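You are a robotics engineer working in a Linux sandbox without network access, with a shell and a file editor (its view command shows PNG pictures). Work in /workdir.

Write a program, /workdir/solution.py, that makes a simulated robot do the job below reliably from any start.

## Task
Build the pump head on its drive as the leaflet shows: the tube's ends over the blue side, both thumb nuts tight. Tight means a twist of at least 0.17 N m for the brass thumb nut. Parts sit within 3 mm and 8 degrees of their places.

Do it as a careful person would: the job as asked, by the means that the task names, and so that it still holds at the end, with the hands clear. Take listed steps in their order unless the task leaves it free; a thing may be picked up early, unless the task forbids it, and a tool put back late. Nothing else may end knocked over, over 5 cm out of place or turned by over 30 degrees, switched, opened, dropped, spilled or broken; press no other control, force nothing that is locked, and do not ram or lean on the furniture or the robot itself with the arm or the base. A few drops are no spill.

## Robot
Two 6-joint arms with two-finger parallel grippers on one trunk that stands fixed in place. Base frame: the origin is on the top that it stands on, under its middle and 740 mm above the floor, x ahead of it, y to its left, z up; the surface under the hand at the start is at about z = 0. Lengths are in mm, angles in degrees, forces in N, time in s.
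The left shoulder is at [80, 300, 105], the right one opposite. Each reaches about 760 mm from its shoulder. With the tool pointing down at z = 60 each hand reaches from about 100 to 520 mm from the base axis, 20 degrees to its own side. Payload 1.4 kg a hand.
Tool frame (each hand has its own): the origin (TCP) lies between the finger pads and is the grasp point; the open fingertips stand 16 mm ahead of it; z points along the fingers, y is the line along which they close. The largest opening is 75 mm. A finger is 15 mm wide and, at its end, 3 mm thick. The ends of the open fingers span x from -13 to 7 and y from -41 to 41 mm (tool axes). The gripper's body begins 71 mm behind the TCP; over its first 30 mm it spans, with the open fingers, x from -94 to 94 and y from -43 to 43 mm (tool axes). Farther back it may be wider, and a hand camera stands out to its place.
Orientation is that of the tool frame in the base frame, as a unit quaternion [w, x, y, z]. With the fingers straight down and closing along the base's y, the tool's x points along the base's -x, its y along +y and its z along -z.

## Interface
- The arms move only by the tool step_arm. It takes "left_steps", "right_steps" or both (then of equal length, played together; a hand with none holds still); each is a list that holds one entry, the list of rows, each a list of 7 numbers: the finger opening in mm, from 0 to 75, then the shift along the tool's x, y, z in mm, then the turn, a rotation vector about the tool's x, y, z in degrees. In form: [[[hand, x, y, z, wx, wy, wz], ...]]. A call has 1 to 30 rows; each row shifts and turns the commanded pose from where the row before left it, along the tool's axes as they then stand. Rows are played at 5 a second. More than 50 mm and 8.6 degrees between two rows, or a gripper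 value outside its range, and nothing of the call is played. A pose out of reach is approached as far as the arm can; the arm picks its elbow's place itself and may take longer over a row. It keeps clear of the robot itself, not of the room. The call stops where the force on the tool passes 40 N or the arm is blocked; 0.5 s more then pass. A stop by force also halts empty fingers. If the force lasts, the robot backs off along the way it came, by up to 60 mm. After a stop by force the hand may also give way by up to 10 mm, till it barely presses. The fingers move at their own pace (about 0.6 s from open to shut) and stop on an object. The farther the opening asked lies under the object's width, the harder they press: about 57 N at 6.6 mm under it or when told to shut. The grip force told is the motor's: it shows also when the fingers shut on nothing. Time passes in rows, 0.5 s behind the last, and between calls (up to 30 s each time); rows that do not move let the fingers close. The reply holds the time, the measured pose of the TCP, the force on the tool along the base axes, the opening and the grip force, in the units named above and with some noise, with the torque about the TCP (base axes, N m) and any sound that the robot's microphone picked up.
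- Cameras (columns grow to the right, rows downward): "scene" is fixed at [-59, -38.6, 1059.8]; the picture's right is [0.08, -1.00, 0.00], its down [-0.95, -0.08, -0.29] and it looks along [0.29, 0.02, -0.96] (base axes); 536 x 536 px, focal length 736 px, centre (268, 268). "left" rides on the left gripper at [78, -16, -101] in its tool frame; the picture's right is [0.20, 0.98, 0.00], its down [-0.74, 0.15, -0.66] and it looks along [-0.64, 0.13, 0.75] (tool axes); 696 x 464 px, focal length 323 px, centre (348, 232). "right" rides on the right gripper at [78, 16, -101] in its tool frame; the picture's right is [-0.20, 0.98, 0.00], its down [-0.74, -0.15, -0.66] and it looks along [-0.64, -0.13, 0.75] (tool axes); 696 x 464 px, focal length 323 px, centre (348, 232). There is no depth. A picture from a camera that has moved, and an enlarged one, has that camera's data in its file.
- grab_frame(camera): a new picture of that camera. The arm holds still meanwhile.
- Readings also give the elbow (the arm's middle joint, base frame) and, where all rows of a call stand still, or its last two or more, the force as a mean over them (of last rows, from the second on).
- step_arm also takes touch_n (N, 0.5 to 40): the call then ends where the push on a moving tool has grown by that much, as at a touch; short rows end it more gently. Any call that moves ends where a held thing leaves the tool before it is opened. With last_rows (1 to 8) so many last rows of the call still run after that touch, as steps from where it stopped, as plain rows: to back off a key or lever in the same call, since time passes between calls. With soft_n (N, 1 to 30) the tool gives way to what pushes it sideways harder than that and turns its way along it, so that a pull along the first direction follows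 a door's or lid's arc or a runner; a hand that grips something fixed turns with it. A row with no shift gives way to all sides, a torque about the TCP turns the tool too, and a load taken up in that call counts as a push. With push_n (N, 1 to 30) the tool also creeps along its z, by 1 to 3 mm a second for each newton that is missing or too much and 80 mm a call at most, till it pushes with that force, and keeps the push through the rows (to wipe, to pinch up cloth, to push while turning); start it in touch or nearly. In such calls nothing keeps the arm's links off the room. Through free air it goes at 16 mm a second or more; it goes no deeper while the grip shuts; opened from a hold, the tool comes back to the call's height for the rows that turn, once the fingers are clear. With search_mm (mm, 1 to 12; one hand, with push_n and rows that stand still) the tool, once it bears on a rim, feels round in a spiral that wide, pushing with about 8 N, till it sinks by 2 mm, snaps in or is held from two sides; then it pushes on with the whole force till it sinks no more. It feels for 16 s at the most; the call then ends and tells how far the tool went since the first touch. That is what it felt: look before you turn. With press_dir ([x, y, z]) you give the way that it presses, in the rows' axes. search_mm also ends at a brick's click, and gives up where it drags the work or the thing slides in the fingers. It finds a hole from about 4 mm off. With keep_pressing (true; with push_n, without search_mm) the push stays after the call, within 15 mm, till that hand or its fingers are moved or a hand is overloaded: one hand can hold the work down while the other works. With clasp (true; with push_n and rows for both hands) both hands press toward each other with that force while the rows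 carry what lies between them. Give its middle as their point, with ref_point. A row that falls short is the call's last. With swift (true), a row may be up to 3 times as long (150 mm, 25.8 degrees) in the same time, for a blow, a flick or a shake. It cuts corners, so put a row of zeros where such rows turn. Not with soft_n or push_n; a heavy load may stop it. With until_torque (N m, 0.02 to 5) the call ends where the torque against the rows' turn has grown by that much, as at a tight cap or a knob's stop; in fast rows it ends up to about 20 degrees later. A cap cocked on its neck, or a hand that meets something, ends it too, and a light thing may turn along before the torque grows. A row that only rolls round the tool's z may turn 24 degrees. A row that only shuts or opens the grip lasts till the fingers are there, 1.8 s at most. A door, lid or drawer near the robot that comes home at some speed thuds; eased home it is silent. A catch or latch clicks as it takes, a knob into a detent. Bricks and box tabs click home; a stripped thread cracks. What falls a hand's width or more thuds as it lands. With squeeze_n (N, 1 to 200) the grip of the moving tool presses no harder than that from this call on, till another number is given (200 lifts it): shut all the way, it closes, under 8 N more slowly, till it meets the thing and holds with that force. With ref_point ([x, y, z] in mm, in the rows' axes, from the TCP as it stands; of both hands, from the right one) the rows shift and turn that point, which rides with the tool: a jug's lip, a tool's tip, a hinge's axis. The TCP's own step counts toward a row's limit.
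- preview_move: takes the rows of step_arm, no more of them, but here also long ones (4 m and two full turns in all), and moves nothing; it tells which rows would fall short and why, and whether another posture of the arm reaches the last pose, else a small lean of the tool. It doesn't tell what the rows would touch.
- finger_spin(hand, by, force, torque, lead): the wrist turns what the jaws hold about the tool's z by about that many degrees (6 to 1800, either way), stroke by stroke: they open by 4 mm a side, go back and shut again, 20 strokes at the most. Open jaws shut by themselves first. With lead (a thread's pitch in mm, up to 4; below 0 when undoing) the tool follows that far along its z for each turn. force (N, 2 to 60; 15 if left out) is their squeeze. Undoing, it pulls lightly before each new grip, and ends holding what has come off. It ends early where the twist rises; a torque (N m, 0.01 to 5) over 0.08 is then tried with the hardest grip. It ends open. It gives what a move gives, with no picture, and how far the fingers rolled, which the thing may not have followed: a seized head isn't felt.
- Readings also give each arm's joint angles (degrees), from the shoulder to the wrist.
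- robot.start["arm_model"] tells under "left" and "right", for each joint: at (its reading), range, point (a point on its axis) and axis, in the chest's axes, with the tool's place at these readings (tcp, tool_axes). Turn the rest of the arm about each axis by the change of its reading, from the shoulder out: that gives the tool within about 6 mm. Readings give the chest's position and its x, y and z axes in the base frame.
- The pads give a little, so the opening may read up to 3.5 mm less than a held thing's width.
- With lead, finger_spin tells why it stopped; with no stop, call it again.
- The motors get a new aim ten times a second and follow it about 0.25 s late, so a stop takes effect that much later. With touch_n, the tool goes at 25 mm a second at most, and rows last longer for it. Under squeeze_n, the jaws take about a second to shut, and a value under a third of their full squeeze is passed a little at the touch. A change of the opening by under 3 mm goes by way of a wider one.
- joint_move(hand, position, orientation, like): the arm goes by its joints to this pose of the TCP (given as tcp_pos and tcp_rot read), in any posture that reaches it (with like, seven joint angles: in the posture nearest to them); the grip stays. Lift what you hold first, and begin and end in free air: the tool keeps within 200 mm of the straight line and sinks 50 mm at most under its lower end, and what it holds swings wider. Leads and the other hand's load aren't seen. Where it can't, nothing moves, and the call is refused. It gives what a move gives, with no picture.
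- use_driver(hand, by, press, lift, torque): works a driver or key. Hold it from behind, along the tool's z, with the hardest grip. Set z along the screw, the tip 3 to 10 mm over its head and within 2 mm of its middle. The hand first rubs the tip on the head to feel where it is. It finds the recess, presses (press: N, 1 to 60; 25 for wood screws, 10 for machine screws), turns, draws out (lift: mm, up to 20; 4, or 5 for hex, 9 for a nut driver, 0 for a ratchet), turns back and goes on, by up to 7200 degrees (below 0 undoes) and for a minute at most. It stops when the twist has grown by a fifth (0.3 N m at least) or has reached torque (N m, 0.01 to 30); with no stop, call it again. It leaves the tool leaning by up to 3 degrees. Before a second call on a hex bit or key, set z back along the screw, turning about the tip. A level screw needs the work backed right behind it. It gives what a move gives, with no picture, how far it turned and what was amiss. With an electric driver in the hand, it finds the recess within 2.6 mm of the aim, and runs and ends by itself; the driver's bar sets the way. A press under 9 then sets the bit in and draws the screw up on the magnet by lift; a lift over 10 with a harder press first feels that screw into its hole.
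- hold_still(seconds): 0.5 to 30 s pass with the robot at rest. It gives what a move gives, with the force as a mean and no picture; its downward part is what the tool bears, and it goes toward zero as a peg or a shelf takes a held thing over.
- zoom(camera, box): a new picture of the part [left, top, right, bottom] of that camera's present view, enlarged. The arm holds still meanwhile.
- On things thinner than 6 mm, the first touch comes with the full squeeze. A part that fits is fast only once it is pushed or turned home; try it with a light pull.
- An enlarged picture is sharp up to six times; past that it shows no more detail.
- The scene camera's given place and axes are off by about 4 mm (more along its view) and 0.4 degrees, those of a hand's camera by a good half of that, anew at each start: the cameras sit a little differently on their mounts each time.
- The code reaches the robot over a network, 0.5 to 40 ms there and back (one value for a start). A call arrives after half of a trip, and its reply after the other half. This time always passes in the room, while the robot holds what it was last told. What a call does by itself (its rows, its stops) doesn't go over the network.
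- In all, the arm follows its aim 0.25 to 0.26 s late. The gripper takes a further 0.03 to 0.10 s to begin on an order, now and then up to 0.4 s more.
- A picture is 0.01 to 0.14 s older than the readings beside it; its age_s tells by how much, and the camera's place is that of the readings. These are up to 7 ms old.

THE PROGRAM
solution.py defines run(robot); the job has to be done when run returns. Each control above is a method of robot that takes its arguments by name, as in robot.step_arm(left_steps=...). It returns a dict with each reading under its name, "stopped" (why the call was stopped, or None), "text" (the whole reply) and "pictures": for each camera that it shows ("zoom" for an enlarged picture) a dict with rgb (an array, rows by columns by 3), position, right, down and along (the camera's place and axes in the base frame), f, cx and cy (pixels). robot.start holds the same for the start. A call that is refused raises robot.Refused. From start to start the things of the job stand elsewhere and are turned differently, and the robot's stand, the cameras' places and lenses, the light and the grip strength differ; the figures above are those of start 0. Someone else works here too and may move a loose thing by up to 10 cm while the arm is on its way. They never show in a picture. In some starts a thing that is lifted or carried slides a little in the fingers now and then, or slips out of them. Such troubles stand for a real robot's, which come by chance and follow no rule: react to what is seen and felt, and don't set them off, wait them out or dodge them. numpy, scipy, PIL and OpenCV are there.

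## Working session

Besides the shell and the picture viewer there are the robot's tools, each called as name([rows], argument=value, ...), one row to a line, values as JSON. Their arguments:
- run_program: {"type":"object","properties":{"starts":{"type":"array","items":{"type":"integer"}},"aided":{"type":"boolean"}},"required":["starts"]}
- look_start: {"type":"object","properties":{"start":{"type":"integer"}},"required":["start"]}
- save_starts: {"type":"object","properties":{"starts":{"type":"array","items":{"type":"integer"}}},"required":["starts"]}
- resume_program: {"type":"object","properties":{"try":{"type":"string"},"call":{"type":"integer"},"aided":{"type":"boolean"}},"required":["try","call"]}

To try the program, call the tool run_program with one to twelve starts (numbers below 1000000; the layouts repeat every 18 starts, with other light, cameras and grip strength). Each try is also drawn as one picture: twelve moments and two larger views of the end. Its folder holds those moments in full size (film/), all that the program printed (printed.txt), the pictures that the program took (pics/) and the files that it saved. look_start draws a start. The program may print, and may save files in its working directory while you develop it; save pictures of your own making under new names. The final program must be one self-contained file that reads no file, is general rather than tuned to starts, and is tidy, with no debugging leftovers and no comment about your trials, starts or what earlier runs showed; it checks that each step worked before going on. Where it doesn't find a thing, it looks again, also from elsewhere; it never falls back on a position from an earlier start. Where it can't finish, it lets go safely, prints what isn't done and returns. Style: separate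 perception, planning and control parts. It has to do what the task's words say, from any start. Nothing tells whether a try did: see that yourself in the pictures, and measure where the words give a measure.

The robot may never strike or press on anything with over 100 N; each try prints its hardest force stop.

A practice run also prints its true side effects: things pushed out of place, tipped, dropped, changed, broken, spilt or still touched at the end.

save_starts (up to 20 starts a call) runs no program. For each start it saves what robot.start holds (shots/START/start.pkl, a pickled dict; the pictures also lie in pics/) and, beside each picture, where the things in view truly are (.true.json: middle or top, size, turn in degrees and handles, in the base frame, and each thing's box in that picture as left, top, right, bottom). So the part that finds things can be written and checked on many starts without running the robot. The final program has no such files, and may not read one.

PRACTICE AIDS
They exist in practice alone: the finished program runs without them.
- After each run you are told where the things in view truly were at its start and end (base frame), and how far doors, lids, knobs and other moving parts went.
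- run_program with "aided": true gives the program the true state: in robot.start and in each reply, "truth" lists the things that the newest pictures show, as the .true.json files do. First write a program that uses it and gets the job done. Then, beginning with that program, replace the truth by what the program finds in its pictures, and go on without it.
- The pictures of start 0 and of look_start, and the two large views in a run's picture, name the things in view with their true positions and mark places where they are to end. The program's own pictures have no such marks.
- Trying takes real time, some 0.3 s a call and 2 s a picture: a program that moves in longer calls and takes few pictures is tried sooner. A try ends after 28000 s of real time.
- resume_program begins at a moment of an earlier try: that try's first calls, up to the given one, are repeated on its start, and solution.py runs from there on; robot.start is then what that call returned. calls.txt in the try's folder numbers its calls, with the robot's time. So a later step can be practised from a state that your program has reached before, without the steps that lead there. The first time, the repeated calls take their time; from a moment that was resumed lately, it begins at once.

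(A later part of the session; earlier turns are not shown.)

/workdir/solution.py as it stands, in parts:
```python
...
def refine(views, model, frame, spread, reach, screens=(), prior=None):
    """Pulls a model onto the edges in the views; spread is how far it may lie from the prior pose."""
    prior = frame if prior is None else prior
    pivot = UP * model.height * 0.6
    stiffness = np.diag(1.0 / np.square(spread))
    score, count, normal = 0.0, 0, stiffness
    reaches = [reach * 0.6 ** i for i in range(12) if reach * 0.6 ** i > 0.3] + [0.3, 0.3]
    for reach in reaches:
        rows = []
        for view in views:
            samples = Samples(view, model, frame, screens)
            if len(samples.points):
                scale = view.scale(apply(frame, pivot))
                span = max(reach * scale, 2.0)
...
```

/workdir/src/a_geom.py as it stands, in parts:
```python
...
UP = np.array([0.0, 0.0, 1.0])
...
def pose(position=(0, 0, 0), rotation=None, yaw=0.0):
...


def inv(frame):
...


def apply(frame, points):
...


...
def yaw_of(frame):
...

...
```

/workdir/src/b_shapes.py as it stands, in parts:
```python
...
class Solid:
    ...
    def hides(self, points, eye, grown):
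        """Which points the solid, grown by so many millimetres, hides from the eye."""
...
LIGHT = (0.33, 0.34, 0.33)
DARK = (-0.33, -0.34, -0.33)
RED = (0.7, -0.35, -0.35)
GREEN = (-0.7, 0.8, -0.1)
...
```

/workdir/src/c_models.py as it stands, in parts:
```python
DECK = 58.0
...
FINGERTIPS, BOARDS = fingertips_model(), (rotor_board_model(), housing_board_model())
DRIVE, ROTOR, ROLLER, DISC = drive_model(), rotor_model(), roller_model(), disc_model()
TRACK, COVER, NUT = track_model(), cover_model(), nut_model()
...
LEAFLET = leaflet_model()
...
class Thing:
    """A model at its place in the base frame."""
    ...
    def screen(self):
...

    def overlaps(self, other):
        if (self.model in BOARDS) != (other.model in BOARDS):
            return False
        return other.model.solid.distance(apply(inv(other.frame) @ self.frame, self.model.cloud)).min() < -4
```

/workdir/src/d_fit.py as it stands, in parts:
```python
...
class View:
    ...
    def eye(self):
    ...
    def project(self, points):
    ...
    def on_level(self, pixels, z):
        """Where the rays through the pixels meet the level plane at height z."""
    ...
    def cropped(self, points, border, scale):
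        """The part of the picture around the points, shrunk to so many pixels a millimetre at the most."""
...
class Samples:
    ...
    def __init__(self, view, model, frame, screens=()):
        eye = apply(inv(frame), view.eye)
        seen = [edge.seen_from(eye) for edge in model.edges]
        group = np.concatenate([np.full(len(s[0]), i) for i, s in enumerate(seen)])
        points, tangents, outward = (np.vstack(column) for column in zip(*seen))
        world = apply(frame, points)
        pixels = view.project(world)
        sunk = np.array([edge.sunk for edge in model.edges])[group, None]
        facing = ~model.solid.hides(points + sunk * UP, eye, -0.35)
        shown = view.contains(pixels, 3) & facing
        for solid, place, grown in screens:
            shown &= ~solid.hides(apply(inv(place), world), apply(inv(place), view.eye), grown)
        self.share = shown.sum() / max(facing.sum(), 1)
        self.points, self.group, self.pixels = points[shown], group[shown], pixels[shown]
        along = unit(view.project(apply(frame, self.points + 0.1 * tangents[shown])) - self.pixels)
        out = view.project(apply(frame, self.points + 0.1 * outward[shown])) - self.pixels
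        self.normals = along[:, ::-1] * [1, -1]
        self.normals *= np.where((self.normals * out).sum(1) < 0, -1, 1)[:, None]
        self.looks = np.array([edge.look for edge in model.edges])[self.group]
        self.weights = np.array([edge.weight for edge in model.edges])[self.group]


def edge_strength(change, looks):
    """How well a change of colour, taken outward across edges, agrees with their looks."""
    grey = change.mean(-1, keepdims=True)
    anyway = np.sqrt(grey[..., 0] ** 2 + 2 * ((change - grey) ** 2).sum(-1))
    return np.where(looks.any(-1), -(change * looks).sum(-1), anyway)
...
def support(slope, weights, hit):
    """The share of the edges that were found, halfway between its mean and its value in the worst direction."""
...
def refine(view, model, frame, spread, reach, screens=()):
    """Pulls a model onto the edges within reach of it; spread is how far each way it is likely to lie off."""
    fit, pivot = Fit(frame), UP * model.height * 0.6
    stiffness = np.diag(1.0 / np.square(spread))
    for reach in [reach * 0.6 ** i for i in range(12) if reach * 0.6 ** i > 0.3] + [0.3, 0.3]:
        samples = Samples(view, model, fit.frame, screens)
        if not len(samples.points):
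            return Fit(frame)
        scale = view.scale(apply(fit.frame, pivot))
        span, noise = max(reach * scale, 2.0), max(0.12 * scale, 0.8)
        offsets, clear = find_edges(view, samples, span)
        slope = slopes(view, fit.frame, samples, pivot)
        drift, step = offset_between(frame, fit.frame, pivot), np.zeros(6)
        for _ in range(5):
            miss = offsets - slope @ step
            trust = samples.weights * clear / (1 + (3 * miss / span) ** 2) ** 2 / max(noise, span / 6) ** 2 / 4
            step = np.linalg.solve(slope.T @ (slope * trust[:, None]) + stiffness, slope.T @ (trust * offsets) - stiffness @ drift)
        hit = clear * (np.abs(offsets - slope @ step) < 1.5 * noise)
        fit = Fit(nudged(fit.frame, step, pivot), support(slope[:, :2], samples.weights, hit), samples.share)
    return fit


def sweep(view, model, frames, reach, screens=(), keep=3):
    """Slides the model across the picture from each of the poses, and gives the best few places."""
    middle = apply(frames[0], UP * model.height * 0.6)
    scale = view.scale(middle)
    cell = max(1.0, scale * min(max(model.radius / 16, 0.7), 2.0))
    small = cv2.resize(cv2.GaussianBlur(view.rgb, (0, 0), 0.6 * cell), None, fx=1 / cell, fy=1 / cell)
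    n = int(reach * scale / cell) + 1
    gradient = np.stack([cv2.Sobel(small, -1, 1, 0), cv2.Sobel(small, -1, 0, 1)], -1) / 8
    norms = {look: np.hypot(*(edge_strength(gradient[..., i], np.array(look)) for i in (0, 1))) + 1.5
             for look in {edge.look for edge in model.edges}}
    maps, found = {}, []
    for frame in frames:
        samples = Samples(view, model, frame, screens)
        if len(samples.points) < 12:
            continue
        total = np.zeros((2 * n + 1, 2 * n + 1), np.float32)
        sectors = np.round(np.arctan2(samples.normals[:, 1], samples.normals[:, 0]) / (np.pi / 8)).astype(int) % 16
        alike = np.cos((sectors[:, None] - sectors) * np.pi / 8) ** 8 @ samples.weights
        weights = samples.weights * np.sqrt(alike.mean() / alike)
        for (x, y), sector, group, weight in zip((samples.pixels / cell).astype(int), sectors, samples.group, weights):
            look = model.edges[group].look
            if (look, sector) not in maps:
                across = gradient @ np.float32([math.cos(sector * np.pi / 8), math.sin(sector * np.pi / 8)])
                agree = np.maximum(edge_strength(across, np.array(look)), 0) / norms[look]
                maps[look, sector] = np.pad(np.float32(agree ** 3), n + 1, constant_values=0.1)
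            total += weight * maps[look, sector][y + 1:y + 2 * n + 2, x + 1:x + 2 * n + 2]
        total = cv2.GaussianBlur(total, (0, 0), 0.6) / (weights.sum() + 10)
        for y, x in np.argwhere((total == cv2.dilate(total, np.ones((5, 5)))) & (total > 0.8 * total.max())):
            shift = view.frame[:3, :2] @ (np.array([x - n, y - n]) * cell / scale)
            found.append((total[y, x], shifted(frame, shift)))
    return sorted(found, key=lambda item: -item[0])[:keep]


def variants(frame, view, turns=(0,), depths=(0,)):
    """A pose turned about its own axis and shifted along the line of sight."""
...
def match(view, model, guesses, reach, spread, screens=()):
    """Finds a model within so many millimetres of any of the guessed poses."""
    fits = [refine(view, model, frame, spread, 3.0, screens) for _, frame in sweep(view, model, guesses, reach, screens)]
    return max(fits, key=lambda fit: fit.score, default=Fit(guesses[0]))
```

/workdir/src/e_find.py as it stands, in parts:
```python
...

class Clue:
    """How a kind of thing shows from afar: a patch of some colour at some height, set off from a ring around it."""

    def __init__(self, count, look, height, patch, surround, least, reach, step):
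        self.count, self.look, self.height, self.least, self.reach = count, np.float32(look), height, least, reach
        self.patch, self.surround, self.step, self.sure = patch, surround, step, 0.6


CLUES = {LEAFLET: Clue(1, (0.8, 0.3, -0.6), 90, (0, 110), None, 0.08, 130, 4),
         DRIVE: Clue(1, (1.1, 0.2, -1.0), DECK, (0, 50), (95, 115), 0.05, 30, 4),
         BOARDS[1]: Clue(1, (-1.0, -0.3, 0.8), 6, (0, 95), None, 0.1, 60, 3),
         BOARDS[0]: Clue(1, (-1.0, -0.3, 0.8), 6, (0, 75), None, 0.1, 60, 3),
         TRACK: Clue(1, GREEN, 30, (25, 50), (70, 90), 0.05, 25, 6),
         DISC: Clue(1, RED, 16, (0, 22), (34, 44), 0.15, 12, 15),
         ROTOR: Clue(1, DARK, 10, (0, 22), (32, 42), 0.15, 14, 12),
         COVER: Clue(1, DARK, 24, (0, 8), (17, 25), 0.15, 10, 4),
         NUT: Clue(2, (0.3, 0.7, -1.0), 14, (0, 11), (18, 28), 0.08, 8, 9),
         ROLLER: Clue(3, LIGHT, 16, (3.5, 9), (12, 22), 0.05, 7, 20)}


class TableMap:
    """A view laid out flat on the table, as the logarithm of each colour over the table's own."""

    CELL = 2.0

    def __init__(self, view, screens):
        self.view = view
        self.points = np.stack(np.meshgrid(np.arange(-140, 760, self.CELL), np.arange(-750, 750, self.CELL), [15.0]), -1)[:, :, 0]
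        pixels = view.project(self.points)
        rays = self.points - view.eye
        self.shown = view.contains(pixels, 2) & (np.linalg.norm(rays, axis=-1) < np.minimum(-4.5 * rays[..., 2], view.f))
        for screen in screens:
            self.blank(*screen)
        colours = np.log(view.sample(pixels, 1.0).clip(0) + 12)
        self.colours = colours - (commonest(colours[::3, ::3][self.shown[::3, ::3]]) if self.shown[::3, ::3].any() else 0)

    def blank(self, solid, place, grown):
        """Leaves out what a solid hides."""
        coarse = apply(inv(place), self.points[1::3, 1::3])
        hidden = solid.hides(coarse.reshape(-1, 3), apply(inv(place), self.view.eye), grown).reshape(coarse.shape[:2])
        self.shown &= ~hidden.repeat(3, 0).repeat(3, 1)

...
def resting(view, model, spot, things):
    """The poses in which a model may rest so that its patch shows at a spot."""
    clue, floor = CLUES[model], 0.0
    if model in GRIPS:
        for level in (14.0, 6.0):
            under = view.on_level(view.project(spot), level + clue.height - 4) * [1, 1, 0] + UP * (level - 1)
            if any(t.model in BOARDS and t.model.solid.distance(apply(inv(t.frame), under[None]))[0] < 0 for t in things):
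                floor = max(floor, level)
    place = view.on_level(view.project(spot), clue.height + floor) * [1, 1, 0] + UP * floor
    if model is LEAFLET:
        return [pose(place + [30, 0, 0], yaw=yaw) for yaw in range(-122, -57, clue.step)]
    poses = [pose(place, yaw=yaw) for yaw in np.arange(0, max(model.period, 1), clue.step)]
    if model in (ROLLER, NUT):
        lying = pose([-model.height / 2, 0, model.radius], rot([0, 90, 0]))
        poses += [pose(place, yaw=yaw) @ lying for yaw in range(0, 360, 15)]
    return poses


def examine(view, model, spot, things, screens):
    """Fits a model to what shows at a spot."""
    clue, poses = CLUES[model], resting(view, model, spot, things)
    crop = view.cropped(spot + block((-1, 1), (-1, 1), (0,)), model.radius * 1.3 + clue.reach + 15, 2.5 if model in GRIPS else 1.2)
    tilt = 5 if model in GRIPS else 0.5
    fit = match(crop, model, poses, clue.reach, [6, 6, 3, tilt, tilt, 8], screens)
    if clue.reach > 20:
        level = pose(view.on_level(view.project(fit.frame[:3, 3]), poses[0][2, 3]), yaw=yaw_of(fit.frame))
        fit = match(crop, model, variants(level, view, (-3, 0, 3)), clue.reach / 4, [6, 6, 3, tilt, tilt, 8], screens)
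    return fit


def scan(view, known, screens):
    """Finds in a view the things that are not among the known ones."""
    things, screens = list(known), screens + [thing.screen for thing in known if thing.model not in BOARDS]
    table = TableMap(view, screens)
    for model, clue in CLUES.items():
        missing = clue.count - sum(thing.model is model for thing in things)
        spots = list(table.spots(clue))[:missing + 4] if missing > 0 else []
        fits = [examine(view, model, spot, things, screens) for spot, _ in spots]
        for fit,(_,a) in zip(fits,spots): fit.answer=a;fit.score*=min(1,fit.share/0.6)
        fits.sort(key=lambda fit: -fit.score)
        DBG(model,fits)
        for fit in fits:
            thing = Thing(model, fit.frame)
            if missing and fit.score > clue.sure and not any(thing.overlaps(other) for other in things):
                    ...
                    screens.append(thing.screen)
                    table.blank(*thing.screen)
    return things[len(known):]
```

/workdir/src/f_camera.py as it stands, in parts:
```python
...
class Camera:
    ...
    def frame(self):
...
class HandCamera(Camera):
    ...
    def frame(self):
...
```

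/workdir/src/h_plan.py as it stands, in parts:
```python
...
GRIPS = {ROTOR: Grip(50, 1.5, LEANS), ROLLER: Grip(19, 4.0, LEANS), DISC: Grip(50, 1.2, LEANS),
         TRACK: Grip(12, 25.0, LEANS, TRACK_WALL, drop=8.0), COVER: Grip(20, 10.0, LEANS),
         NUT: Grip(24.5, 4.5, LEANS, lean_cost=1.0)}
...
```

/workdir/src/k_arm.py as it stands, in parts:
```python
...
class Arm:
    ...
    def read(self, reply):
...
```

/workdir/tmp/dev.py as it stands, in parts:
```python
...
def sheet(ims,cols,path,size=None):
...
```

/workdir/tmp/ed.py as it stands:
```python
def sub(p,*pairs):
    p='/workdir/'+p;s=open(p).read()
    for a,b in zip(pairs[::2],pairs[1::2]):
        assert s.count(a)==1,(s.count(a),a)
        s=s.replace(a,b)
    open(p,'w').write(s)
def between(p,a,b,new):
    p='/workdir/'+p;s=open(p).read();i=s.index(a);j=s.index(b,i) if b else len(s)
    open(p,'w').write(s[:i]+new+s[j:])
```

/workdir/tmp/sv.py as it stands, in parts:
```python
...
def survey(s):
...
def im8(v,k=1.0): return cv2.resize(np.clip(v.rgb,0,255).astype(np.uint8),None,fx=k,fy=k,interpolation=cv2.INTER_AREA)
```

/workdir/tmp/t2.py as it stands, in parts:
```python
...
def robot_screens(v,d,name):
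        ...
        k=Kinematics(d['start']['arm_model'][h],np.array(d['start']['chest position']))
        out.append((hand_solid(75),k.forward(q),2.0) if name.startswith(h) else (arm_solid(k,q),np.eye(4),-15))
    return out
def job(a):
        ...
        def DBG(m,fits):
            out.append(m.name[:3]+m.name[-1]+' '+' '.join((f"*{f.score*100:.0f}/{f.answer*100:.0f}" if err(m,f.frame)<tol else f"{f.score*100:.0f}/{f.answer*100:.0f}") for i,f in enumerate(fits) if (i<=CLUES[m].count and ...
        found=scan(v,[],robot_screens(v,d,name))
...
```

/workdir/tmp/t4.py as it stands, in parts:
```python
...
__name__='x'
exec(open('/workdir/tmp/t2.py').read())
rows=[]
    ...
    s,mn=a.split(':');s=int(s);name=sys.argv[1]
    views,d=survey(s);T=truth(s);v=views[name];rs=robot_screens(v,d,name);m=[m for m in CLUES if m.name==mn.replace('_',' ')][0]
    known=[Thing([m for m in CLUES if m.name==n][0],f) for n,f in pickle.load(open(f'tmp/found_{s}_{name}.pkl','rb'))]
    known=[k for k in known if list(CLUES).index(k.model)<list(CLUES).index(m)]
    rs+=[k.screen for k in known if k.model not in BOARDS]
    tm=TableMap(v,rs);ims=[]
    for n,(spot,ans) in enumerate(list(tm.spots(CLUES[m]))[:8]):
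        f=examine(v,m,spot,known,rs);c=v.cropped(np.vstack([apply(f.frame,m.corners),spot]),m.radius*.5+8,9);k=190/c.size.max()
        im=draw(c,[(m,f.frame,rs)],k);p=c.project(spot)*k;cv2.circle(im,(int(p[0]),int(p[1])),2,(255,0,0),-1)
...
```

View /workdir/tmp/a.png

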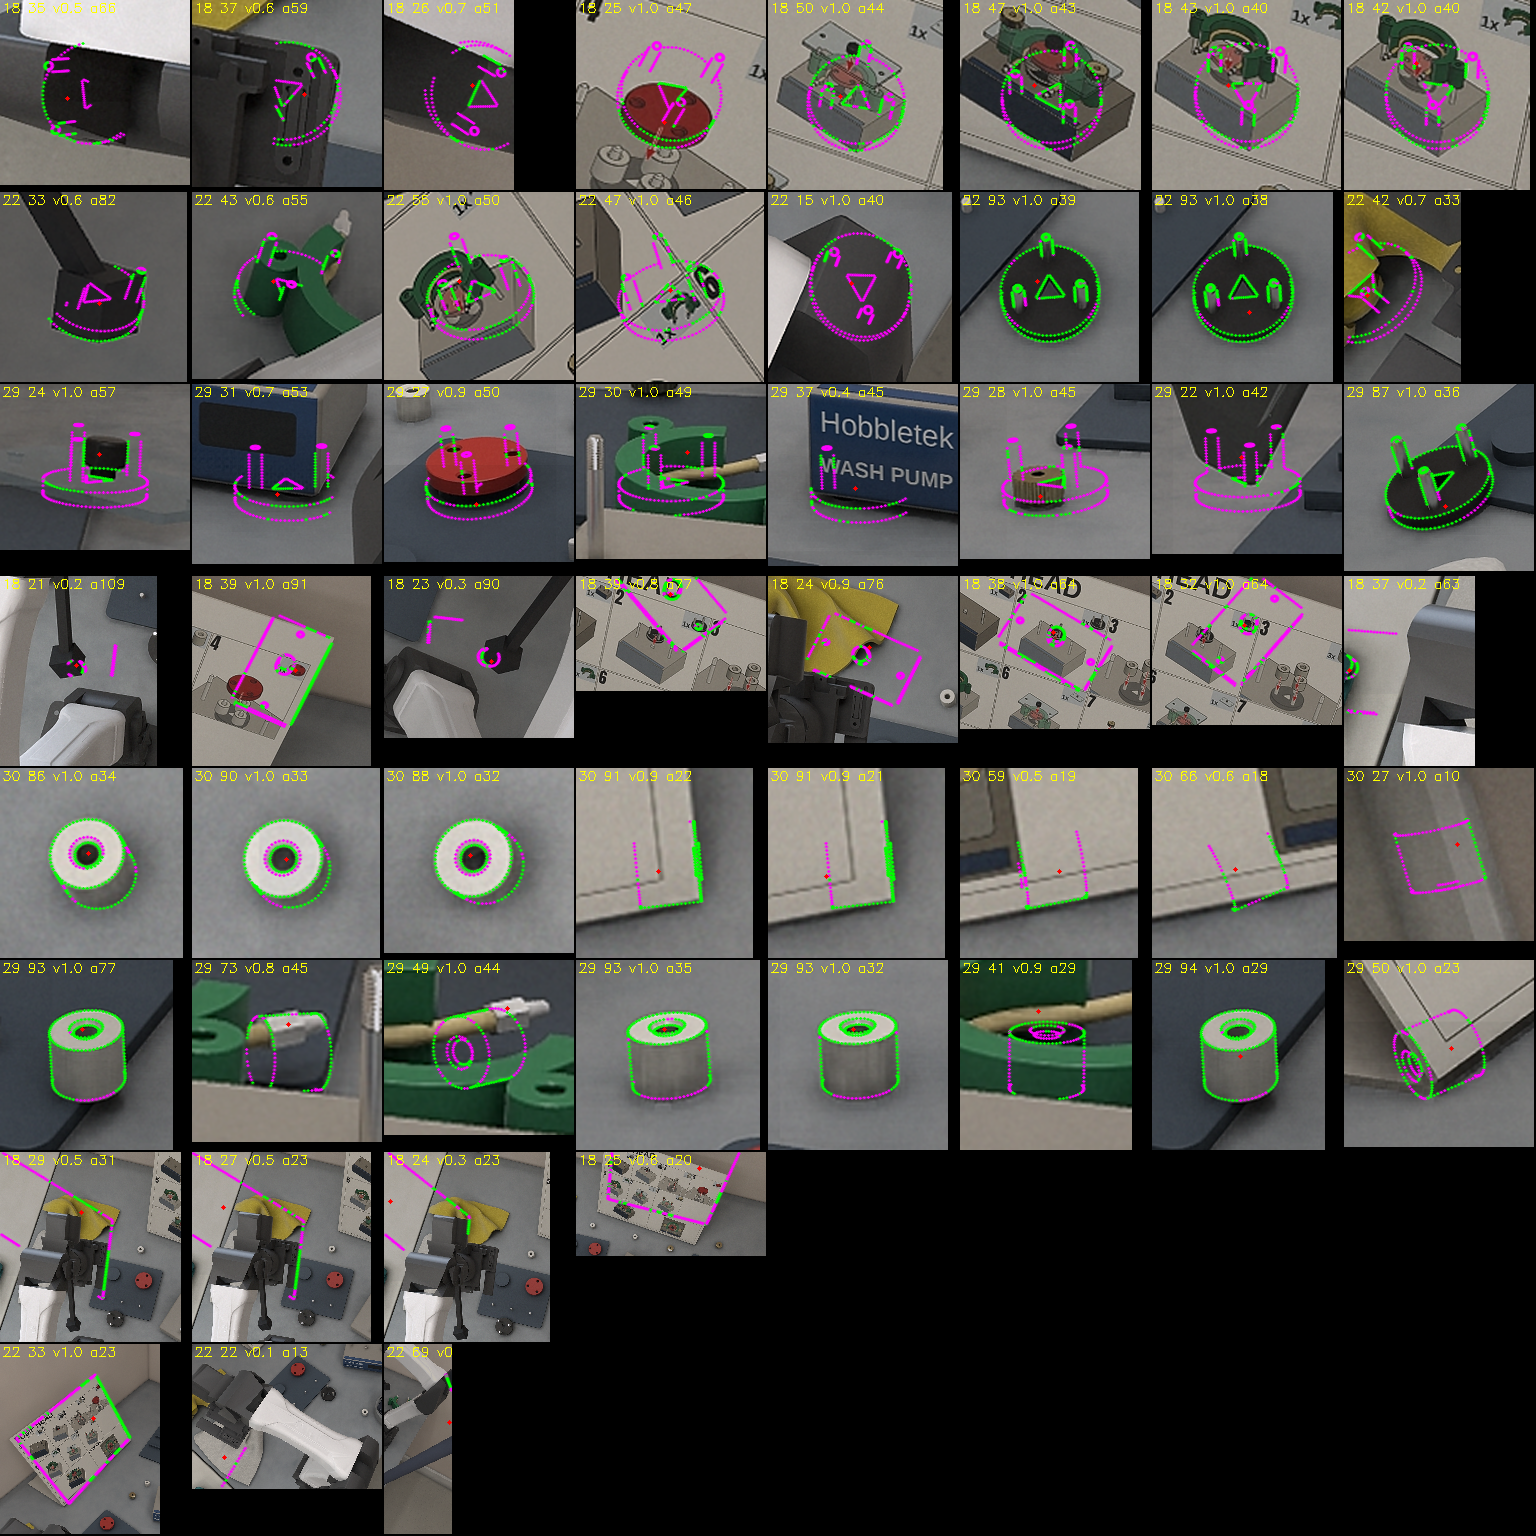

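```bash
cd /workdir && cat > tmp/t.py <<'E'
exec(open('/workdir/tmp/ed.py').read())
sub('src/d_fit.py','''        self.weights = np.array([edge.weight for edge in model.edges])[self.group]
''','''        self.weights = np.array([edge.weight for edge in model.edges])[self.group]

    def thinned(self, cell):
        """The weights, lowered where many samples fall into one cell of the picture."""
        _, cells, counts = np.unique(np.floor(self.pixels / cell) @ [1, 1e4], return_inverse=True, return_counts=True)
        return self.weights * np.minimum(2 / counts[cells], 1)
''','support(slope[:, :2], samples.weights, hit)','support(slope[:, :2], samples.thinned(2 * scale), hit)',
'''            shift = view.frame[:3, :2] @ (np.array([x - n, y - n]) * cell / scale)''','''            shift = view.frame[:3, :2] @ (np.array([x - n, y - n]) * cell / view.scale(apply(frame, pivot)))''',
'''    middle = apply(frames[0], UP * model.height * 0.6)
    scale = view.scale(middle)
''','''    pivot = UP * model.height * 0.6
    scale = view.scale(apply(frames[len(frames) // 2], pivot))
''','weights = samples.weights * np.sqrt(alike.mean() / alike)','weights = samples.thinned(2 * scale) * np.sqrt(alike.mean() / alike)')
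between('src/e_find.py','class Clue:','class TableMap','''class Clue:
    """How a kind of thing shows from afar: a patch of some colour at some height, set off from a ring around it."""

    def __init__(self, count, look, height, patch, surround, least, reach, step, sure):
        self.count, self.look, self.height, self.patch, self.surround = count, np.float32(look), height, patch, surround
        self.least, self.reach, self.step, self.sure = least, reach, step, sure


CLUES = {DRIVE: Clue(1, (1.1, 0.2, -1.0), DECK, (0, 50), (95, 115), 0.05, 30, 4, 0.55),
         BOARDS[1]: Clue(1, (-1.0, -0.3, 0.8), 6, (0, 95), None, 0.1, 60, 3, 0.62),
         BOARDS[0]: Clue(1, (-1.0, -0.3, 0.8), 6, (0, 75), None, 0.1, 60, 3, 0.55),
         TRACK: Clue(1, GREEN, 30, (25, 50), (70, 90), 0.05, 25, 6, 0.55),
         DISC: Clue(1, RED, 16, (0, 22), (34, 44), 0.15, 12, 15, 0.55),
         NUT: Clue(2, (0.3, 0.7, -1.0), 14, (0, 11), (18, 28), 0.12, 8, 9, 0.75),
         ROLLER: Clue(3, LIGHT, 16, (3.5, 9), (12, 22), 0.12, 7, 20, 0.75),
         ROTOR: Clue(1, (0, -0.2, -0.8), 10, (0, 22), (32, 42), 0.15, 14, 12, 0.6),
         COVER: Clue(1, DARK, 24, (0, 8), (17, 25), 0.25, 10, 4, 0.55)}


''')
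sub('src/e_find.py','''    if model is LEAFLET:
        return [pose(place + [30, 0, 0], yaw=yaw) for yaw in range(-122, -57, clue.step)]
''','')
between('src/e_find.py','def examine(',None,'''def examine(view, model, poses, reach, screens):
    """Fits a model that rests near one of the poses; what is hidden of it counts against the fit."""
    places = np.array([frame[:3, 3] for frame in poses])
    crop = view.cropped(np.vstack([places, places + UP * model.height]), model.radius * 1.3 + reach + 10, 25 / model.radius ** 0.7)
    spread = [6, 6, 3, 5, 5, 8] if model in GRIPS else [6, 6, 3, 0.5, 0.5, 8]
    fit = match(crop, model, poses, reach, spread, screens)
    if reach > 20:
        level = pose(view.on_level(view.project(fit.frame[:3, 3]), poses[0][2, 3]), yaw=yaw_of(fit.frame))
        fit = match(crop, model, variants(level, view, (-3, 0, 3)), reach / 3, spread, screens)
    fit.score *= min(fit.share / 0.6, 1)
    return fit


def find_leaflet(view, screens):
    """The leaflet stands somewhere on the far side of the table and faces the robot."""
    poses = [pose([x, y, 0], yaw=yaw) for x in range(490, 740, 80) for y in range(-400, 401, 80) for yaw in range(-114, -65, 4)]
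    fit = examine(view, LEAFLET, poses, 45, screens)
    fit.answer=0;DBG(LEAFLET,[fit])
    return [Thing(LEAFLET, fit.frame)] if fit.score > 0.6 else []


def scan(view, known, screens):
    """Finds in a view the things that are not among the known ones."""
    things = known + ([] if any(thing.model is LEAFLET for thing in known) else find_leaflet(view, screens))
    table = TableMap(view)
    for solid, place, _ in screens + [thing.screen for thing in things if thing.model not in BOARDS]:
        table.blank(solid, place)
    for model, clue in CLUES.items():
        missing = clue.count - sum(thing.model is model for thing in things)
        hiding = screens + [thing.screen for thing in things if thing.model not in BOARDS]
        spots = list(table.spots(clue))[:missing + (6 if clue.surround else 2)] if missing > 0 else []
        fits = [examine(view, model, resting(view, model, spot, things), clue.reach, hiding) for spot, _ in spots]
        for fit,(_,a) in zip(fits,spots): fit.answer=a
        fits.sort(key=lambda fit: -fit.score);DBG(model,fits)
        for fit in sorted(fits, key=lambda fit: -fit.score):
            thing = Thing(model, fit.frame)
            if missing and fit.score > clue.sure and not any(thing.covers(other, view.eye) for other in things):
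                missing -= 1
                things.append(thing)
                if model not in BOARDS:
                    table.blank(*thing.screen[:2])
    return things[len(known):]
''')
sub('src/e_find.py','def __init__(self, view, screens):','def __init__(self, view):','''        for screen in screens:
            self.blank(*screen)
''','','def blank(self, solid, place, grown):','def blank(self, solid, place):','apply(inv(place), self.view.eye), grown)','apply(inv(place), self.view.eye), 4.0)')
between('src/c_models.py','    def overlaps(',None,'''    def covers(self, other, eye):
        """Whether the two are of a kind and lie on one line of sight."""
        back = inv(self.frame)
        return ((self.model is other.model or {self.model, other.model} == set(BOARDS))
                and self.model.solid.hides(apply(back, [2 * other.middle - eye]), apply(back, eye), 0.0)[0])
''')
sub('tmp/t2.py','np.eye(4),-15)','np.eye(4),-10)','i<=CLUES[m].count and','i<=(CLUES[m].count if m in CLUES else 1) and','''for m in CLUES''' if 0 else 'tol=25','tol=25')
sub('tmp/t4.py',"known=[Thing([m for m in CLUES if","known=[Thing([m for m in [*CLUES,LEAFLET] if","if list(CLUES).index(k.model)<","if k.model is LEAFLET or list(CLUES).index(k.model)<","tm=TableMap(v,rs);ims=[]","tm=TableMap(v);[tm.blank(*r[:2]) for r in rs];ims=[]","examine(v,m,spot,known,rs)","examine(v,m,resting(v,m,spot,known),CLUES[m].reach,rs)")
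E
python3 tmp/t.py; export OMP_NUM_THREADS=1 OPENBLAS_NUM_THREADS=1; python3 tmp/t2.py scene $(seq 18 35)
```

```text
18 scene 25s leat *99/0 | drie *95/15 | houd *73/40 56/31 | rotd *79/36 52/43 | trak *91/13 | disc *78/60 | nutt *94/32 *90/25 62/12 | rolr *94/36 *94/33 *92/33 58/17 | rotr *85/33 | covr *90/48 *90/54
19 scene 27s leat  | drie *94/14 | houd *95/40 | rotd 62/42 | trak *82/15 | disc *82/59 | nutt *88/24 82/13 53/19 | rolr *89/35 *89/33 *85/33 56/16 | rotr *91/72 | covr 
    FALSE ['nut[ 647. -132.]']
    MISS ['cover[ 397. -327.]', 'nut[ 219. -436.]', 'rotor board[296. 206.]', 'leaflet[555. -16.]']
20 scene 22s leat *60/0 | drie *89/17 | houd *95/38 | rotd  | trak  | disc  | nutt *91/32 *87/32 | rolr *89/33 *89/31 62/19 | rotr  | covr *91/65 *89/55
    MISS ['rotor[171. 398.]', 'roller[414. 316.]', 'disc[317. 319.]', 'track[  -4. -117.]', 'rotor board[285. 367.]']
21 scene 29s leat *99/0 | drie *97/16 *97/21 | houd *97/38 | rotd *66/31 | trak *92/12 | disc *86/66 | nutt *94/33 *92/43 | rolr *93/34 *92/35 *87/31 67/23 | rotr *37/36 | covr *92/86
    MISS ['rotor[238. 332.]']
22 scene 22s leat *99/0 | drie *89/17 52/11 | houd *97/41 | rotd *83/28 | trak  | disc *89/73 | nutt *96/31 *92/31 64/34 | rolr *94/39 *93/33 61/18 60/22 | rotr *93/47 | covr *79/84
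    MISS ['roller[470. 181.]', 'track[  82. -527.]']
23 scene 20s leat *99/0 | drie *92/16 | houd *96/41 | rotd 64/42 | trak *91/19 | disc *84/64 | nutt *96/32 *92/27 | rolr *93/32 *92/40 | rotr *88/56 60/24 | covr *50/73
    MISS ['cover[ 443. -250.]', 'rotor board[336. 309.]']
24 scene 25s leat *99/0 | drie *89/14 | houd *95/37 69/19 | rotd 63/38 | trak *92/18 | disc *89/64 | nutt *91/24 *91/26 | rolr *92/30 *90/31 *87/29 60/17 | rotr *91/88 60/30 | covr 
    MISS ['cover[ 211. -355.]', 'rotor board[325. 332.]']
25 scene 22s leat *99/0 | drie  | houd 54/30 | rotd *81/38 | trak  | disc *88/75 | nutt  | rolr *93/38 *92/36 *89/33 58/15 | rotr *91/92 | covr 
    MISS ['drive[333. 182.]', 'track[ 291. -221.]', 'cover[ 476. -129.]', 'nut[442.   1.]', 'nut[ 138. -109.]', 'housing board[336. -65.]']
26 scene 24s leat *99/0 | drie *96/15 | houd 51/27 | rotd *88/33 54/20 | trak *91/14 | disc *84/63 | nutt *85/24 69/12 | rolr *88/35 *87/28 *84/31 56/17 | rotr *85/33 | covr 
    MISS ['cover[ 427. -354.]', 'nut[ 139. -232.]', 'housing board[ 299. -350.]']
27 scene 19s leat  | drie *92/10 | houd  | rotd *82/42 63/20 | trak  | disc *61/70 | nutt *86/21 *86/26 | rolr *89/31 *88/29 *86/31 52/20 | rotr *87/66 50/30 | covr 
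    MISS ['track[ 218. -462.]', 'cover[ 442. -353.]', 'housing board[ 343. -293.]', 'leaflet[615. -21.]']
28 scene 24s leat *99/0 | drie *97/15 | houd *92/39 52/29 | rotd *92/35 | trak *93/10 | disc *89/63 | nutt *88/16 *86/24 | rolr *93/33 *86/31 *86/30 74/19 | rotr *56/50 | covr 
    MISS ['rotor[325. 339.]', 'cover[ 190. -395.]']
29 scene 23s leat 68/0 | drie *93/22 | houd *88/48 | rotd *79/49 54/51 | trak *43/29 *43/11 *40/18 | disc *91/71 | nutt *92/20 *92/19 *87/25 | rolr *93/35 *93/29 *91/77 *91/32 | rotr *87/41 | covr 
    FALSE ['leaflet[625.  83.]']
    MISS ['track[ 263. -194.]', 'cover[ 208. -413.]', 'leaflet[619. -15.]']
30 scene 17s leat *99/0 | drie *86/15 | houd *94/36 58/15 | rotd *87/21 66/37 | trak *91/10 | disc *83/65 | nutt *93/20 56/12 50/16 | rolr *88/33 *88/34 *85/32 | rotr  | covr *84/59
    MISS ['rotor[314. 424.]', 'nut[ 204. -352.]']
31 scene 23s leat 67/0 | drie *90/17 *90/20 | houd *68/30 | rotd *91/44 | trak  | disc *96/76 | nutt *85/19 | rolr *96/35 *91/36 *91/36 65/15 | rotr  | covr 
    FALSE ['leaflet[634. 390.]']
    MISS ['rotor[178. 220.]', 'track[183. -63.]', 'cover[ 400. -107.]', 'nut[126. 145.]', 'leaflet[620. 195.]']
32 scene 21s leat *99/0 | drie *98/14 | houd  | rotd *90/33 | trak  | disc *86/66 | nutt *93/26 *92/31 | rolr *94/23 *90/27 *89/22 56/12 | rotr *91/87 | covr 
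    MISS ['track[ 283. -404.]', 'cover[ 443. -429.]', 'housing board[ 337. -404.]']
33 scene 25s leat *99/0 | drie *88/15 | houd *98/27 52/27 | rotd *94/33 53/34 | trak  | disc *88/61 | nutt *91/27 *90/21 61/18 | rolr *91/26 *90/24 *88/21 66/15 | rotr *92/83 | covr 52/50
    MISS ['track[ 274. -294.]', 'cover[ 390. -381.]']
34 scene 21s leat 63/0 | drie *95/20 | houd *94/44 | rotd 52/45 | trak *42/8 | disc  | nutt *93/41 *91/34 52/35 | rolr *90/31 *75/29 63/28 55/23 | rotr *91/96 | covr *56/87 53/44
    FALSE ['leaflet[643.  94.]']
    MISS ['roller[501. 176.]', 'disc[367.  69.]', 'track[ 193. -497.]', 'rotor board[335. 117.]', 'leaflet[ 628. -109.]']
35 scene 23s leat *99/0 | drie *84/14 | houd 53/27 | rotd *92/35 | trak  | disc *75/63 | nutt *94/26 | rolr *91/31 *91/33 *90/33 62/15 | rotr *84/44 | covr 
    MISS ['track[ 364. -456.]', 'cover[  91. -460.]', 'nut[ 352. -336.]', 'housing board[ 291. -429.]']
```

```bash
cd /workdir && cat > tmp/t.py <<'E'
exec(open('/workdir/tmp/ed.py').read())
sub('src/d_fit.py','def sweep(view, model, frames, reach, screens=(), keep=3):','def sweep(view, model, frames, reach, grain, screens, keep=4):',
'cell = max(1.0, scale * min(max(model.radius / 16, 0.7), 2.0))','cell = max(1.0, scale * grain)',
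'''    fits = [refine(view, model, frame, spread, 3.0, screens) for _, frame in sweep(view, model, guesses, reach, screens)]
''','''    grain = np.clip(model.radius / 16, 0.7, max(2.0, reach / 7))
    places = sweep(view, model, guesses, reach, grain, screens)
    fits = [refine(view, model, frame, spread, max(3.0, 1.5 * grain), screens) for _, frame in places]
''')
sub('src/e_find.py','def blank(self, solid, place):','def blank(self, solid, place, grown):','apply(inv(place), self.view.eye), 4.0)','apply(inv(place), self.view.eye), grown + 3)',
'''    for solid, place, _ in screens + [thing.screen for thing in things if thing.model not in BOARDS]:
        table.blank(solid, place)''','''    for screen in screens + [thing.screen for thing in things if thing.model not in BOARDS]:
        table.blank(*screen)''','table.blank(*thing.screen[:2])','table.blank(*thing.screen)',
'for x in range(490, 740, 80) for y in range(-400, 401, 80)','for x in range(500, 720, 50) for y in range(-350, 351, 50)','fit.score > 0.6 else []','fit.score > 0.7 else []')
sub('tmp/t2.py','np.eye(4),-10)','np.eye(4),-15)')
sub('tmp/t4.py','tm.blank(*r[:2])','tm.blank(*r)')
E
python3 tmp/t.py; export OMP_NUM_THREADS=1 OPENBLAS_NUM_THREADS=1; python3 tmp/t2.py scene $(seq 18 35)
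```

```text
18 scene 24s leat *99/0 | drie *96/15 | houd *73/40 59/32 | rotd *72/38 53/42 | trak *91/13 | disc *78/60 | nutt *94/32 *90/25 56/14 | rolr *94/36 *94/33 *92/33 63/31 | rotr *85/33 | covr 
    MISS ['cover[ 341. -248.]']
19 scene 24s leat *99/0 | drie *94/14 | houd *93/43 | rotd 63/43 | trak *78/17 | disc *82/59 | nutt *88/24 57/20 52/21 | rolr *89/35 *89/33 *85/33 56/16 | rotr *91/72 | covr *77/77
    MISS ['nut[ 219. -436.]', 'rotor board[296. 206.]']
20 scene 22s leat *61/0 | drie *90/17 | houd *96/38 | rotd *26/15 | trak  | disc *29/29 | nutt *91/32 *87/32 58/15 | rolr *89/33 *89/31 68/29 | rotr  | covr *91/65
    MISS ['rotor[171. 398.]', 'roller[414. 316.]', 'disc[317. 319.]', 'track[  -4. -117.]', 'rotor board[285. 367.]', 'leaflet[574. 135.]']
21 scene 25s leat *99/0 | drie *97/16 *97/21 | houd *65/38 | rotd *76/35 | trak *92/12 | disc *87/66 | nutt *96/33 *94/43 61/15 | rolr *93/34 *92/35 *87/31 62/14 | rotr *88/41 | covr *92/86
22 scene 24s leat *99/0 | drie *90/17 | houd *97/41 | rotd *88/32 | trak  | disc *87/73 | nutt *96/31 *92/31 77/14 | rolr *94/39 *93/33 62/25 59/22 | rotr *93/47 | covr *78/84
    MISS ['roller[470. 181.]', 'track[  82. -527.]']
23 scene 23s leat *99/0 | drie *91/16 53/9 | houd *96/41 | rotd *71/20 60/42 | trak *91/19 | disc *87/64 | nutt *96/32 *92/27 | rolr *93/32 *92/40 64/12 51/18 | rotr *79/75 | covr *50/73
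    MISS ['cover[ 443. -250.]']
24 scene 26s leat *99/0 | drie *89/14 | houd *97/37 70/19 | rotd *85/26 66/38 | trak *92/18 | disc *87/64 | nutt *91/24 *91/26 62/16 | rolr *92/30 *90/31 *87/29 72/17 | rotr *91/88 50/29 | covr 
    MISS ['cover[ 211. -355.]']
25 scene 23s leat *99/0 | drie *60/15 | houd  | rotd *80/38 | trak  | disc *88/75 | nutt *95/39 | rolr *93/38 *92/36 *89/33 57/16 | rotr *91/91 | covr *57/94
    MISS ['track[ 291. -221.]', 'nut[ 138. -109.]', 'housing board[336. -65.]']
26 scene 26s leat *99/0 | drie *96/15 | houd *74/22 52/27 | rotd *88/33 56/29 | trak *91/14 | disc *84/63 | nutt *85/24 *84/16 69/12 | rolr *88/35 *87/28 *84/31 59/33 | rotr *85/33 | covr 
    MISS ['cover[ 427. -354.]']
27 scene 17s leat *80/0 | drie *93/14 | houd *80/41 | rotd *84/42 | trak  | disc *91/70 | nutt *86/21 *86/26 | rolr *89/31 *88/29 *86/31 53/17 | rotr *87/66 | covr *34/89
    MISS ['track[ 218. -462.]', 'cover[ 442. -353.]']
28 scene 23s leat *99/0 | drie *97/15 | houd *91/39 53/29 | rotd *90/35 | trak *92/10 | disc *89/63 | nutt *88/16 *86/24 | rolr *93/33 *86/31 *86/30 66/17 | rotr *58/50 | covr 
    MISS ['rotor[325. 339.]', 'cover[ 190. -395.]']
29 scene 25s leat *97/0 | drie *92/21 | houd *88/48 | rotd *77/49 | trak *42/29 *41/11 | disc *91/71 | nutt *92/20 *92/19 *87/25 | rolr *93/35 *93/29 *91/77 *91/32 | rotr *87/41 | covr *51/75 *34/70
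    MISS ['track[ 263. -194.]', 'cover[ 208. -413.]']
30 scene 17s leat *99/0 | drie *86/15 | houd *94/36 | rotd *86/26 | trak *91/10 | disc *83/65 | nutt *93/20 *91/26 56/12 | rolr *88/33 *88/34 *85/32 | rotr  | covr *84/59
    MISS ['rotor[314. 424.]']
31 scene 22s leat *96/0 | drie *90/23 *90/20 | houd  | rotd *90/44 | trak  | disc *96/76 | nutt *87/22 | rolr *96/35 *91/36 *91/36 61/17 | rotr *86/100 | covr 73/73 *44/105
    FALSE ['cover[ 407. -142.]']
    MISS ['track[183. -63.]', 'cover[ 400. -107.]', 'nut[126. 145.]', 'housing board[318. -76.]']
32 scene 23s leat *99/0 | drie *98/14 | houd  | rotd *90/33 | trak  | disc *85/66 | nutt *93/26 *92/31 | rolr *94/23 *90/27 *89/22 76/21 | rotr *91/87 | covr 
    MISS ['track[ 283. -404.]', 'cover[ 443. -429.]', 'housing board[ 337. -404.]']
33 scene 25s leat *99/0 | drie *88/15 | houd *92/32 52/27 | rotd *93/33 68/36 | trak *38/8 | disc *88/61 | nutt *91/27 *90/21 71/16 | rolr *91/26 *90/24 *88/21 59/18 | rotr *92/83 | covr 
    MISS ['track[ 274. -294.]', 'cover[ 390. -381.]']
34 scene 20s leat *99/0 | drie *95/20 | houd *94/43 | rotd 51/42 51/45 | trak *81/19 | disc *90/79 | nutt *93/41 *91/34 | rolr *90/31 *75/29 63/28 56/23 | rotr *91/96 | covr *57/87
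    MISS ['roller[501. 176.]', 'rotor board[335. 117.]']
35 scene 22s leat *99/0 | drie *84/15 | houd 53/27 | rotd *92/35 | trak  | disc *75/63 | nutt *94/26 | rolr *91/31 *91/33 *90/33 66/17 | rotr *84/44 | covr *69/52
    MISS ['track[ 364. -456.]', 'nut[ 352. -336.]', 'housing board[ 291. -429.]']
```

```bash
cd /workdir && export OMP_NUM_THREADS=1 OPENBLAS_NUM_THREADS=1; python3 tmp/t2.py left1,right1,right0 20 22 27 31; cat > tmp/t.py <<'E'
exec(open('/workdir/tmp/sv.py').read())
ims=[]
for s in (20,31):
    views,d=survey(s);ims+=[im8(views[n],0.5) for n in ('left1','right1','right0')]
sheet([ims[i] for i in (0,3,1,4,2,5)],2,'tmp/a.png')
E
python3 tmp/t.py
```

```text
20 left1 19s leat *40/0 | drie *57/15 *54/14 | houd *53/39 | rotd  | trak *23/20 | disc  | nutt *85/21 *83/26 | rolr 70/21 *68/30 62/25 57/17 | rotr 53/28 | covr *70/78 58/52
20 right0 9s leat *51/0 | drie  | houd  | rotd  | trak  | disc  | nutt *93/34 *89/33 | rolr  | rotr  | covr 54/36 51/38
20 right1 12s leat *72/0 | drie *95/11 *94/14 | houd *82/38 | rotd  | trak  | disc  | nutt *90/35 | rolr *94/29 | rotr  | covr *87/115
22 left1 16s leat 73/0 | drie *92/15 | houd  | rotd *66/35 | trak  | disc *61/77 | nutt *87/29 *83/29 | rolr *86/37 *82/31 | rotr *89/53 *88/57 | covr 
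    FALSE ['leaflet[ 661. -171.]']
22 right0 9s leat *72/0 | drie  | houd *85/34 | rotd  | trak  | disc  | nutt  | rolr 52/13 | rotr  | covr *40/91
22 right1 21s leat *28/0 | drie *86/13 | houd  | rotd *56/29 | trak  | disc *64/57 | nutt *83/28 54/26 51/18 | rolr *94/25 *88/31 *71/29 71/17 | rotr *67/54 51/34 | covr 
27 left1 18s leat *35/0 | drie *65/15 *62/14 *61/14 | houd  | rotd *70/21 | trak  | disc *92/77 | nutt *84/35 | rolr *90/34 *84/33 *83/32 | rotr  | covr 
27 right0 15s leat *39/0 | drie  | houd *37/32 | rotd 55/35 | trak *9/11 | disc  | nutt  | rolr *85/27 51/23 *50/24 50/18 *39/16 | rotr  | covr *38/99
    FALSE ['rotor board[ 361. -287.]']
27 right1 19s leat  | drie *72/16 | houd *25/16 | rotd *53/27 | trak  | disc *76/54 | nutt *90/27 | rolr *84/26 *68/27 53/16 | rotr *72/105 | covr 
31 left1 21s leat *51/0 | drie *96/21 *96/23 | houd *72/39 | rotd  | trak *91/28 *72/15 | disc  | nutt *87/23 | rolr 67/29 61/31 | rotr  | covr *81/89 64/54
31 right0 7s leat  | drie  | houd  | rotd  | trak  | disc  | nutt  | rolr  | rotr  | covr *36/124
31 right1 15s leat 62/0 | drie 52/16 | houd *38/38 | rotd  | trak *66/15 *30/7 *20/6 | disc  | nutt *78/26 76/22 70/16 | rolr  | rotr 69/83 *29/45 | covr *75/124
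    FALSE ['nut[134. 224.]', 'rotor[188. 289.]']
```

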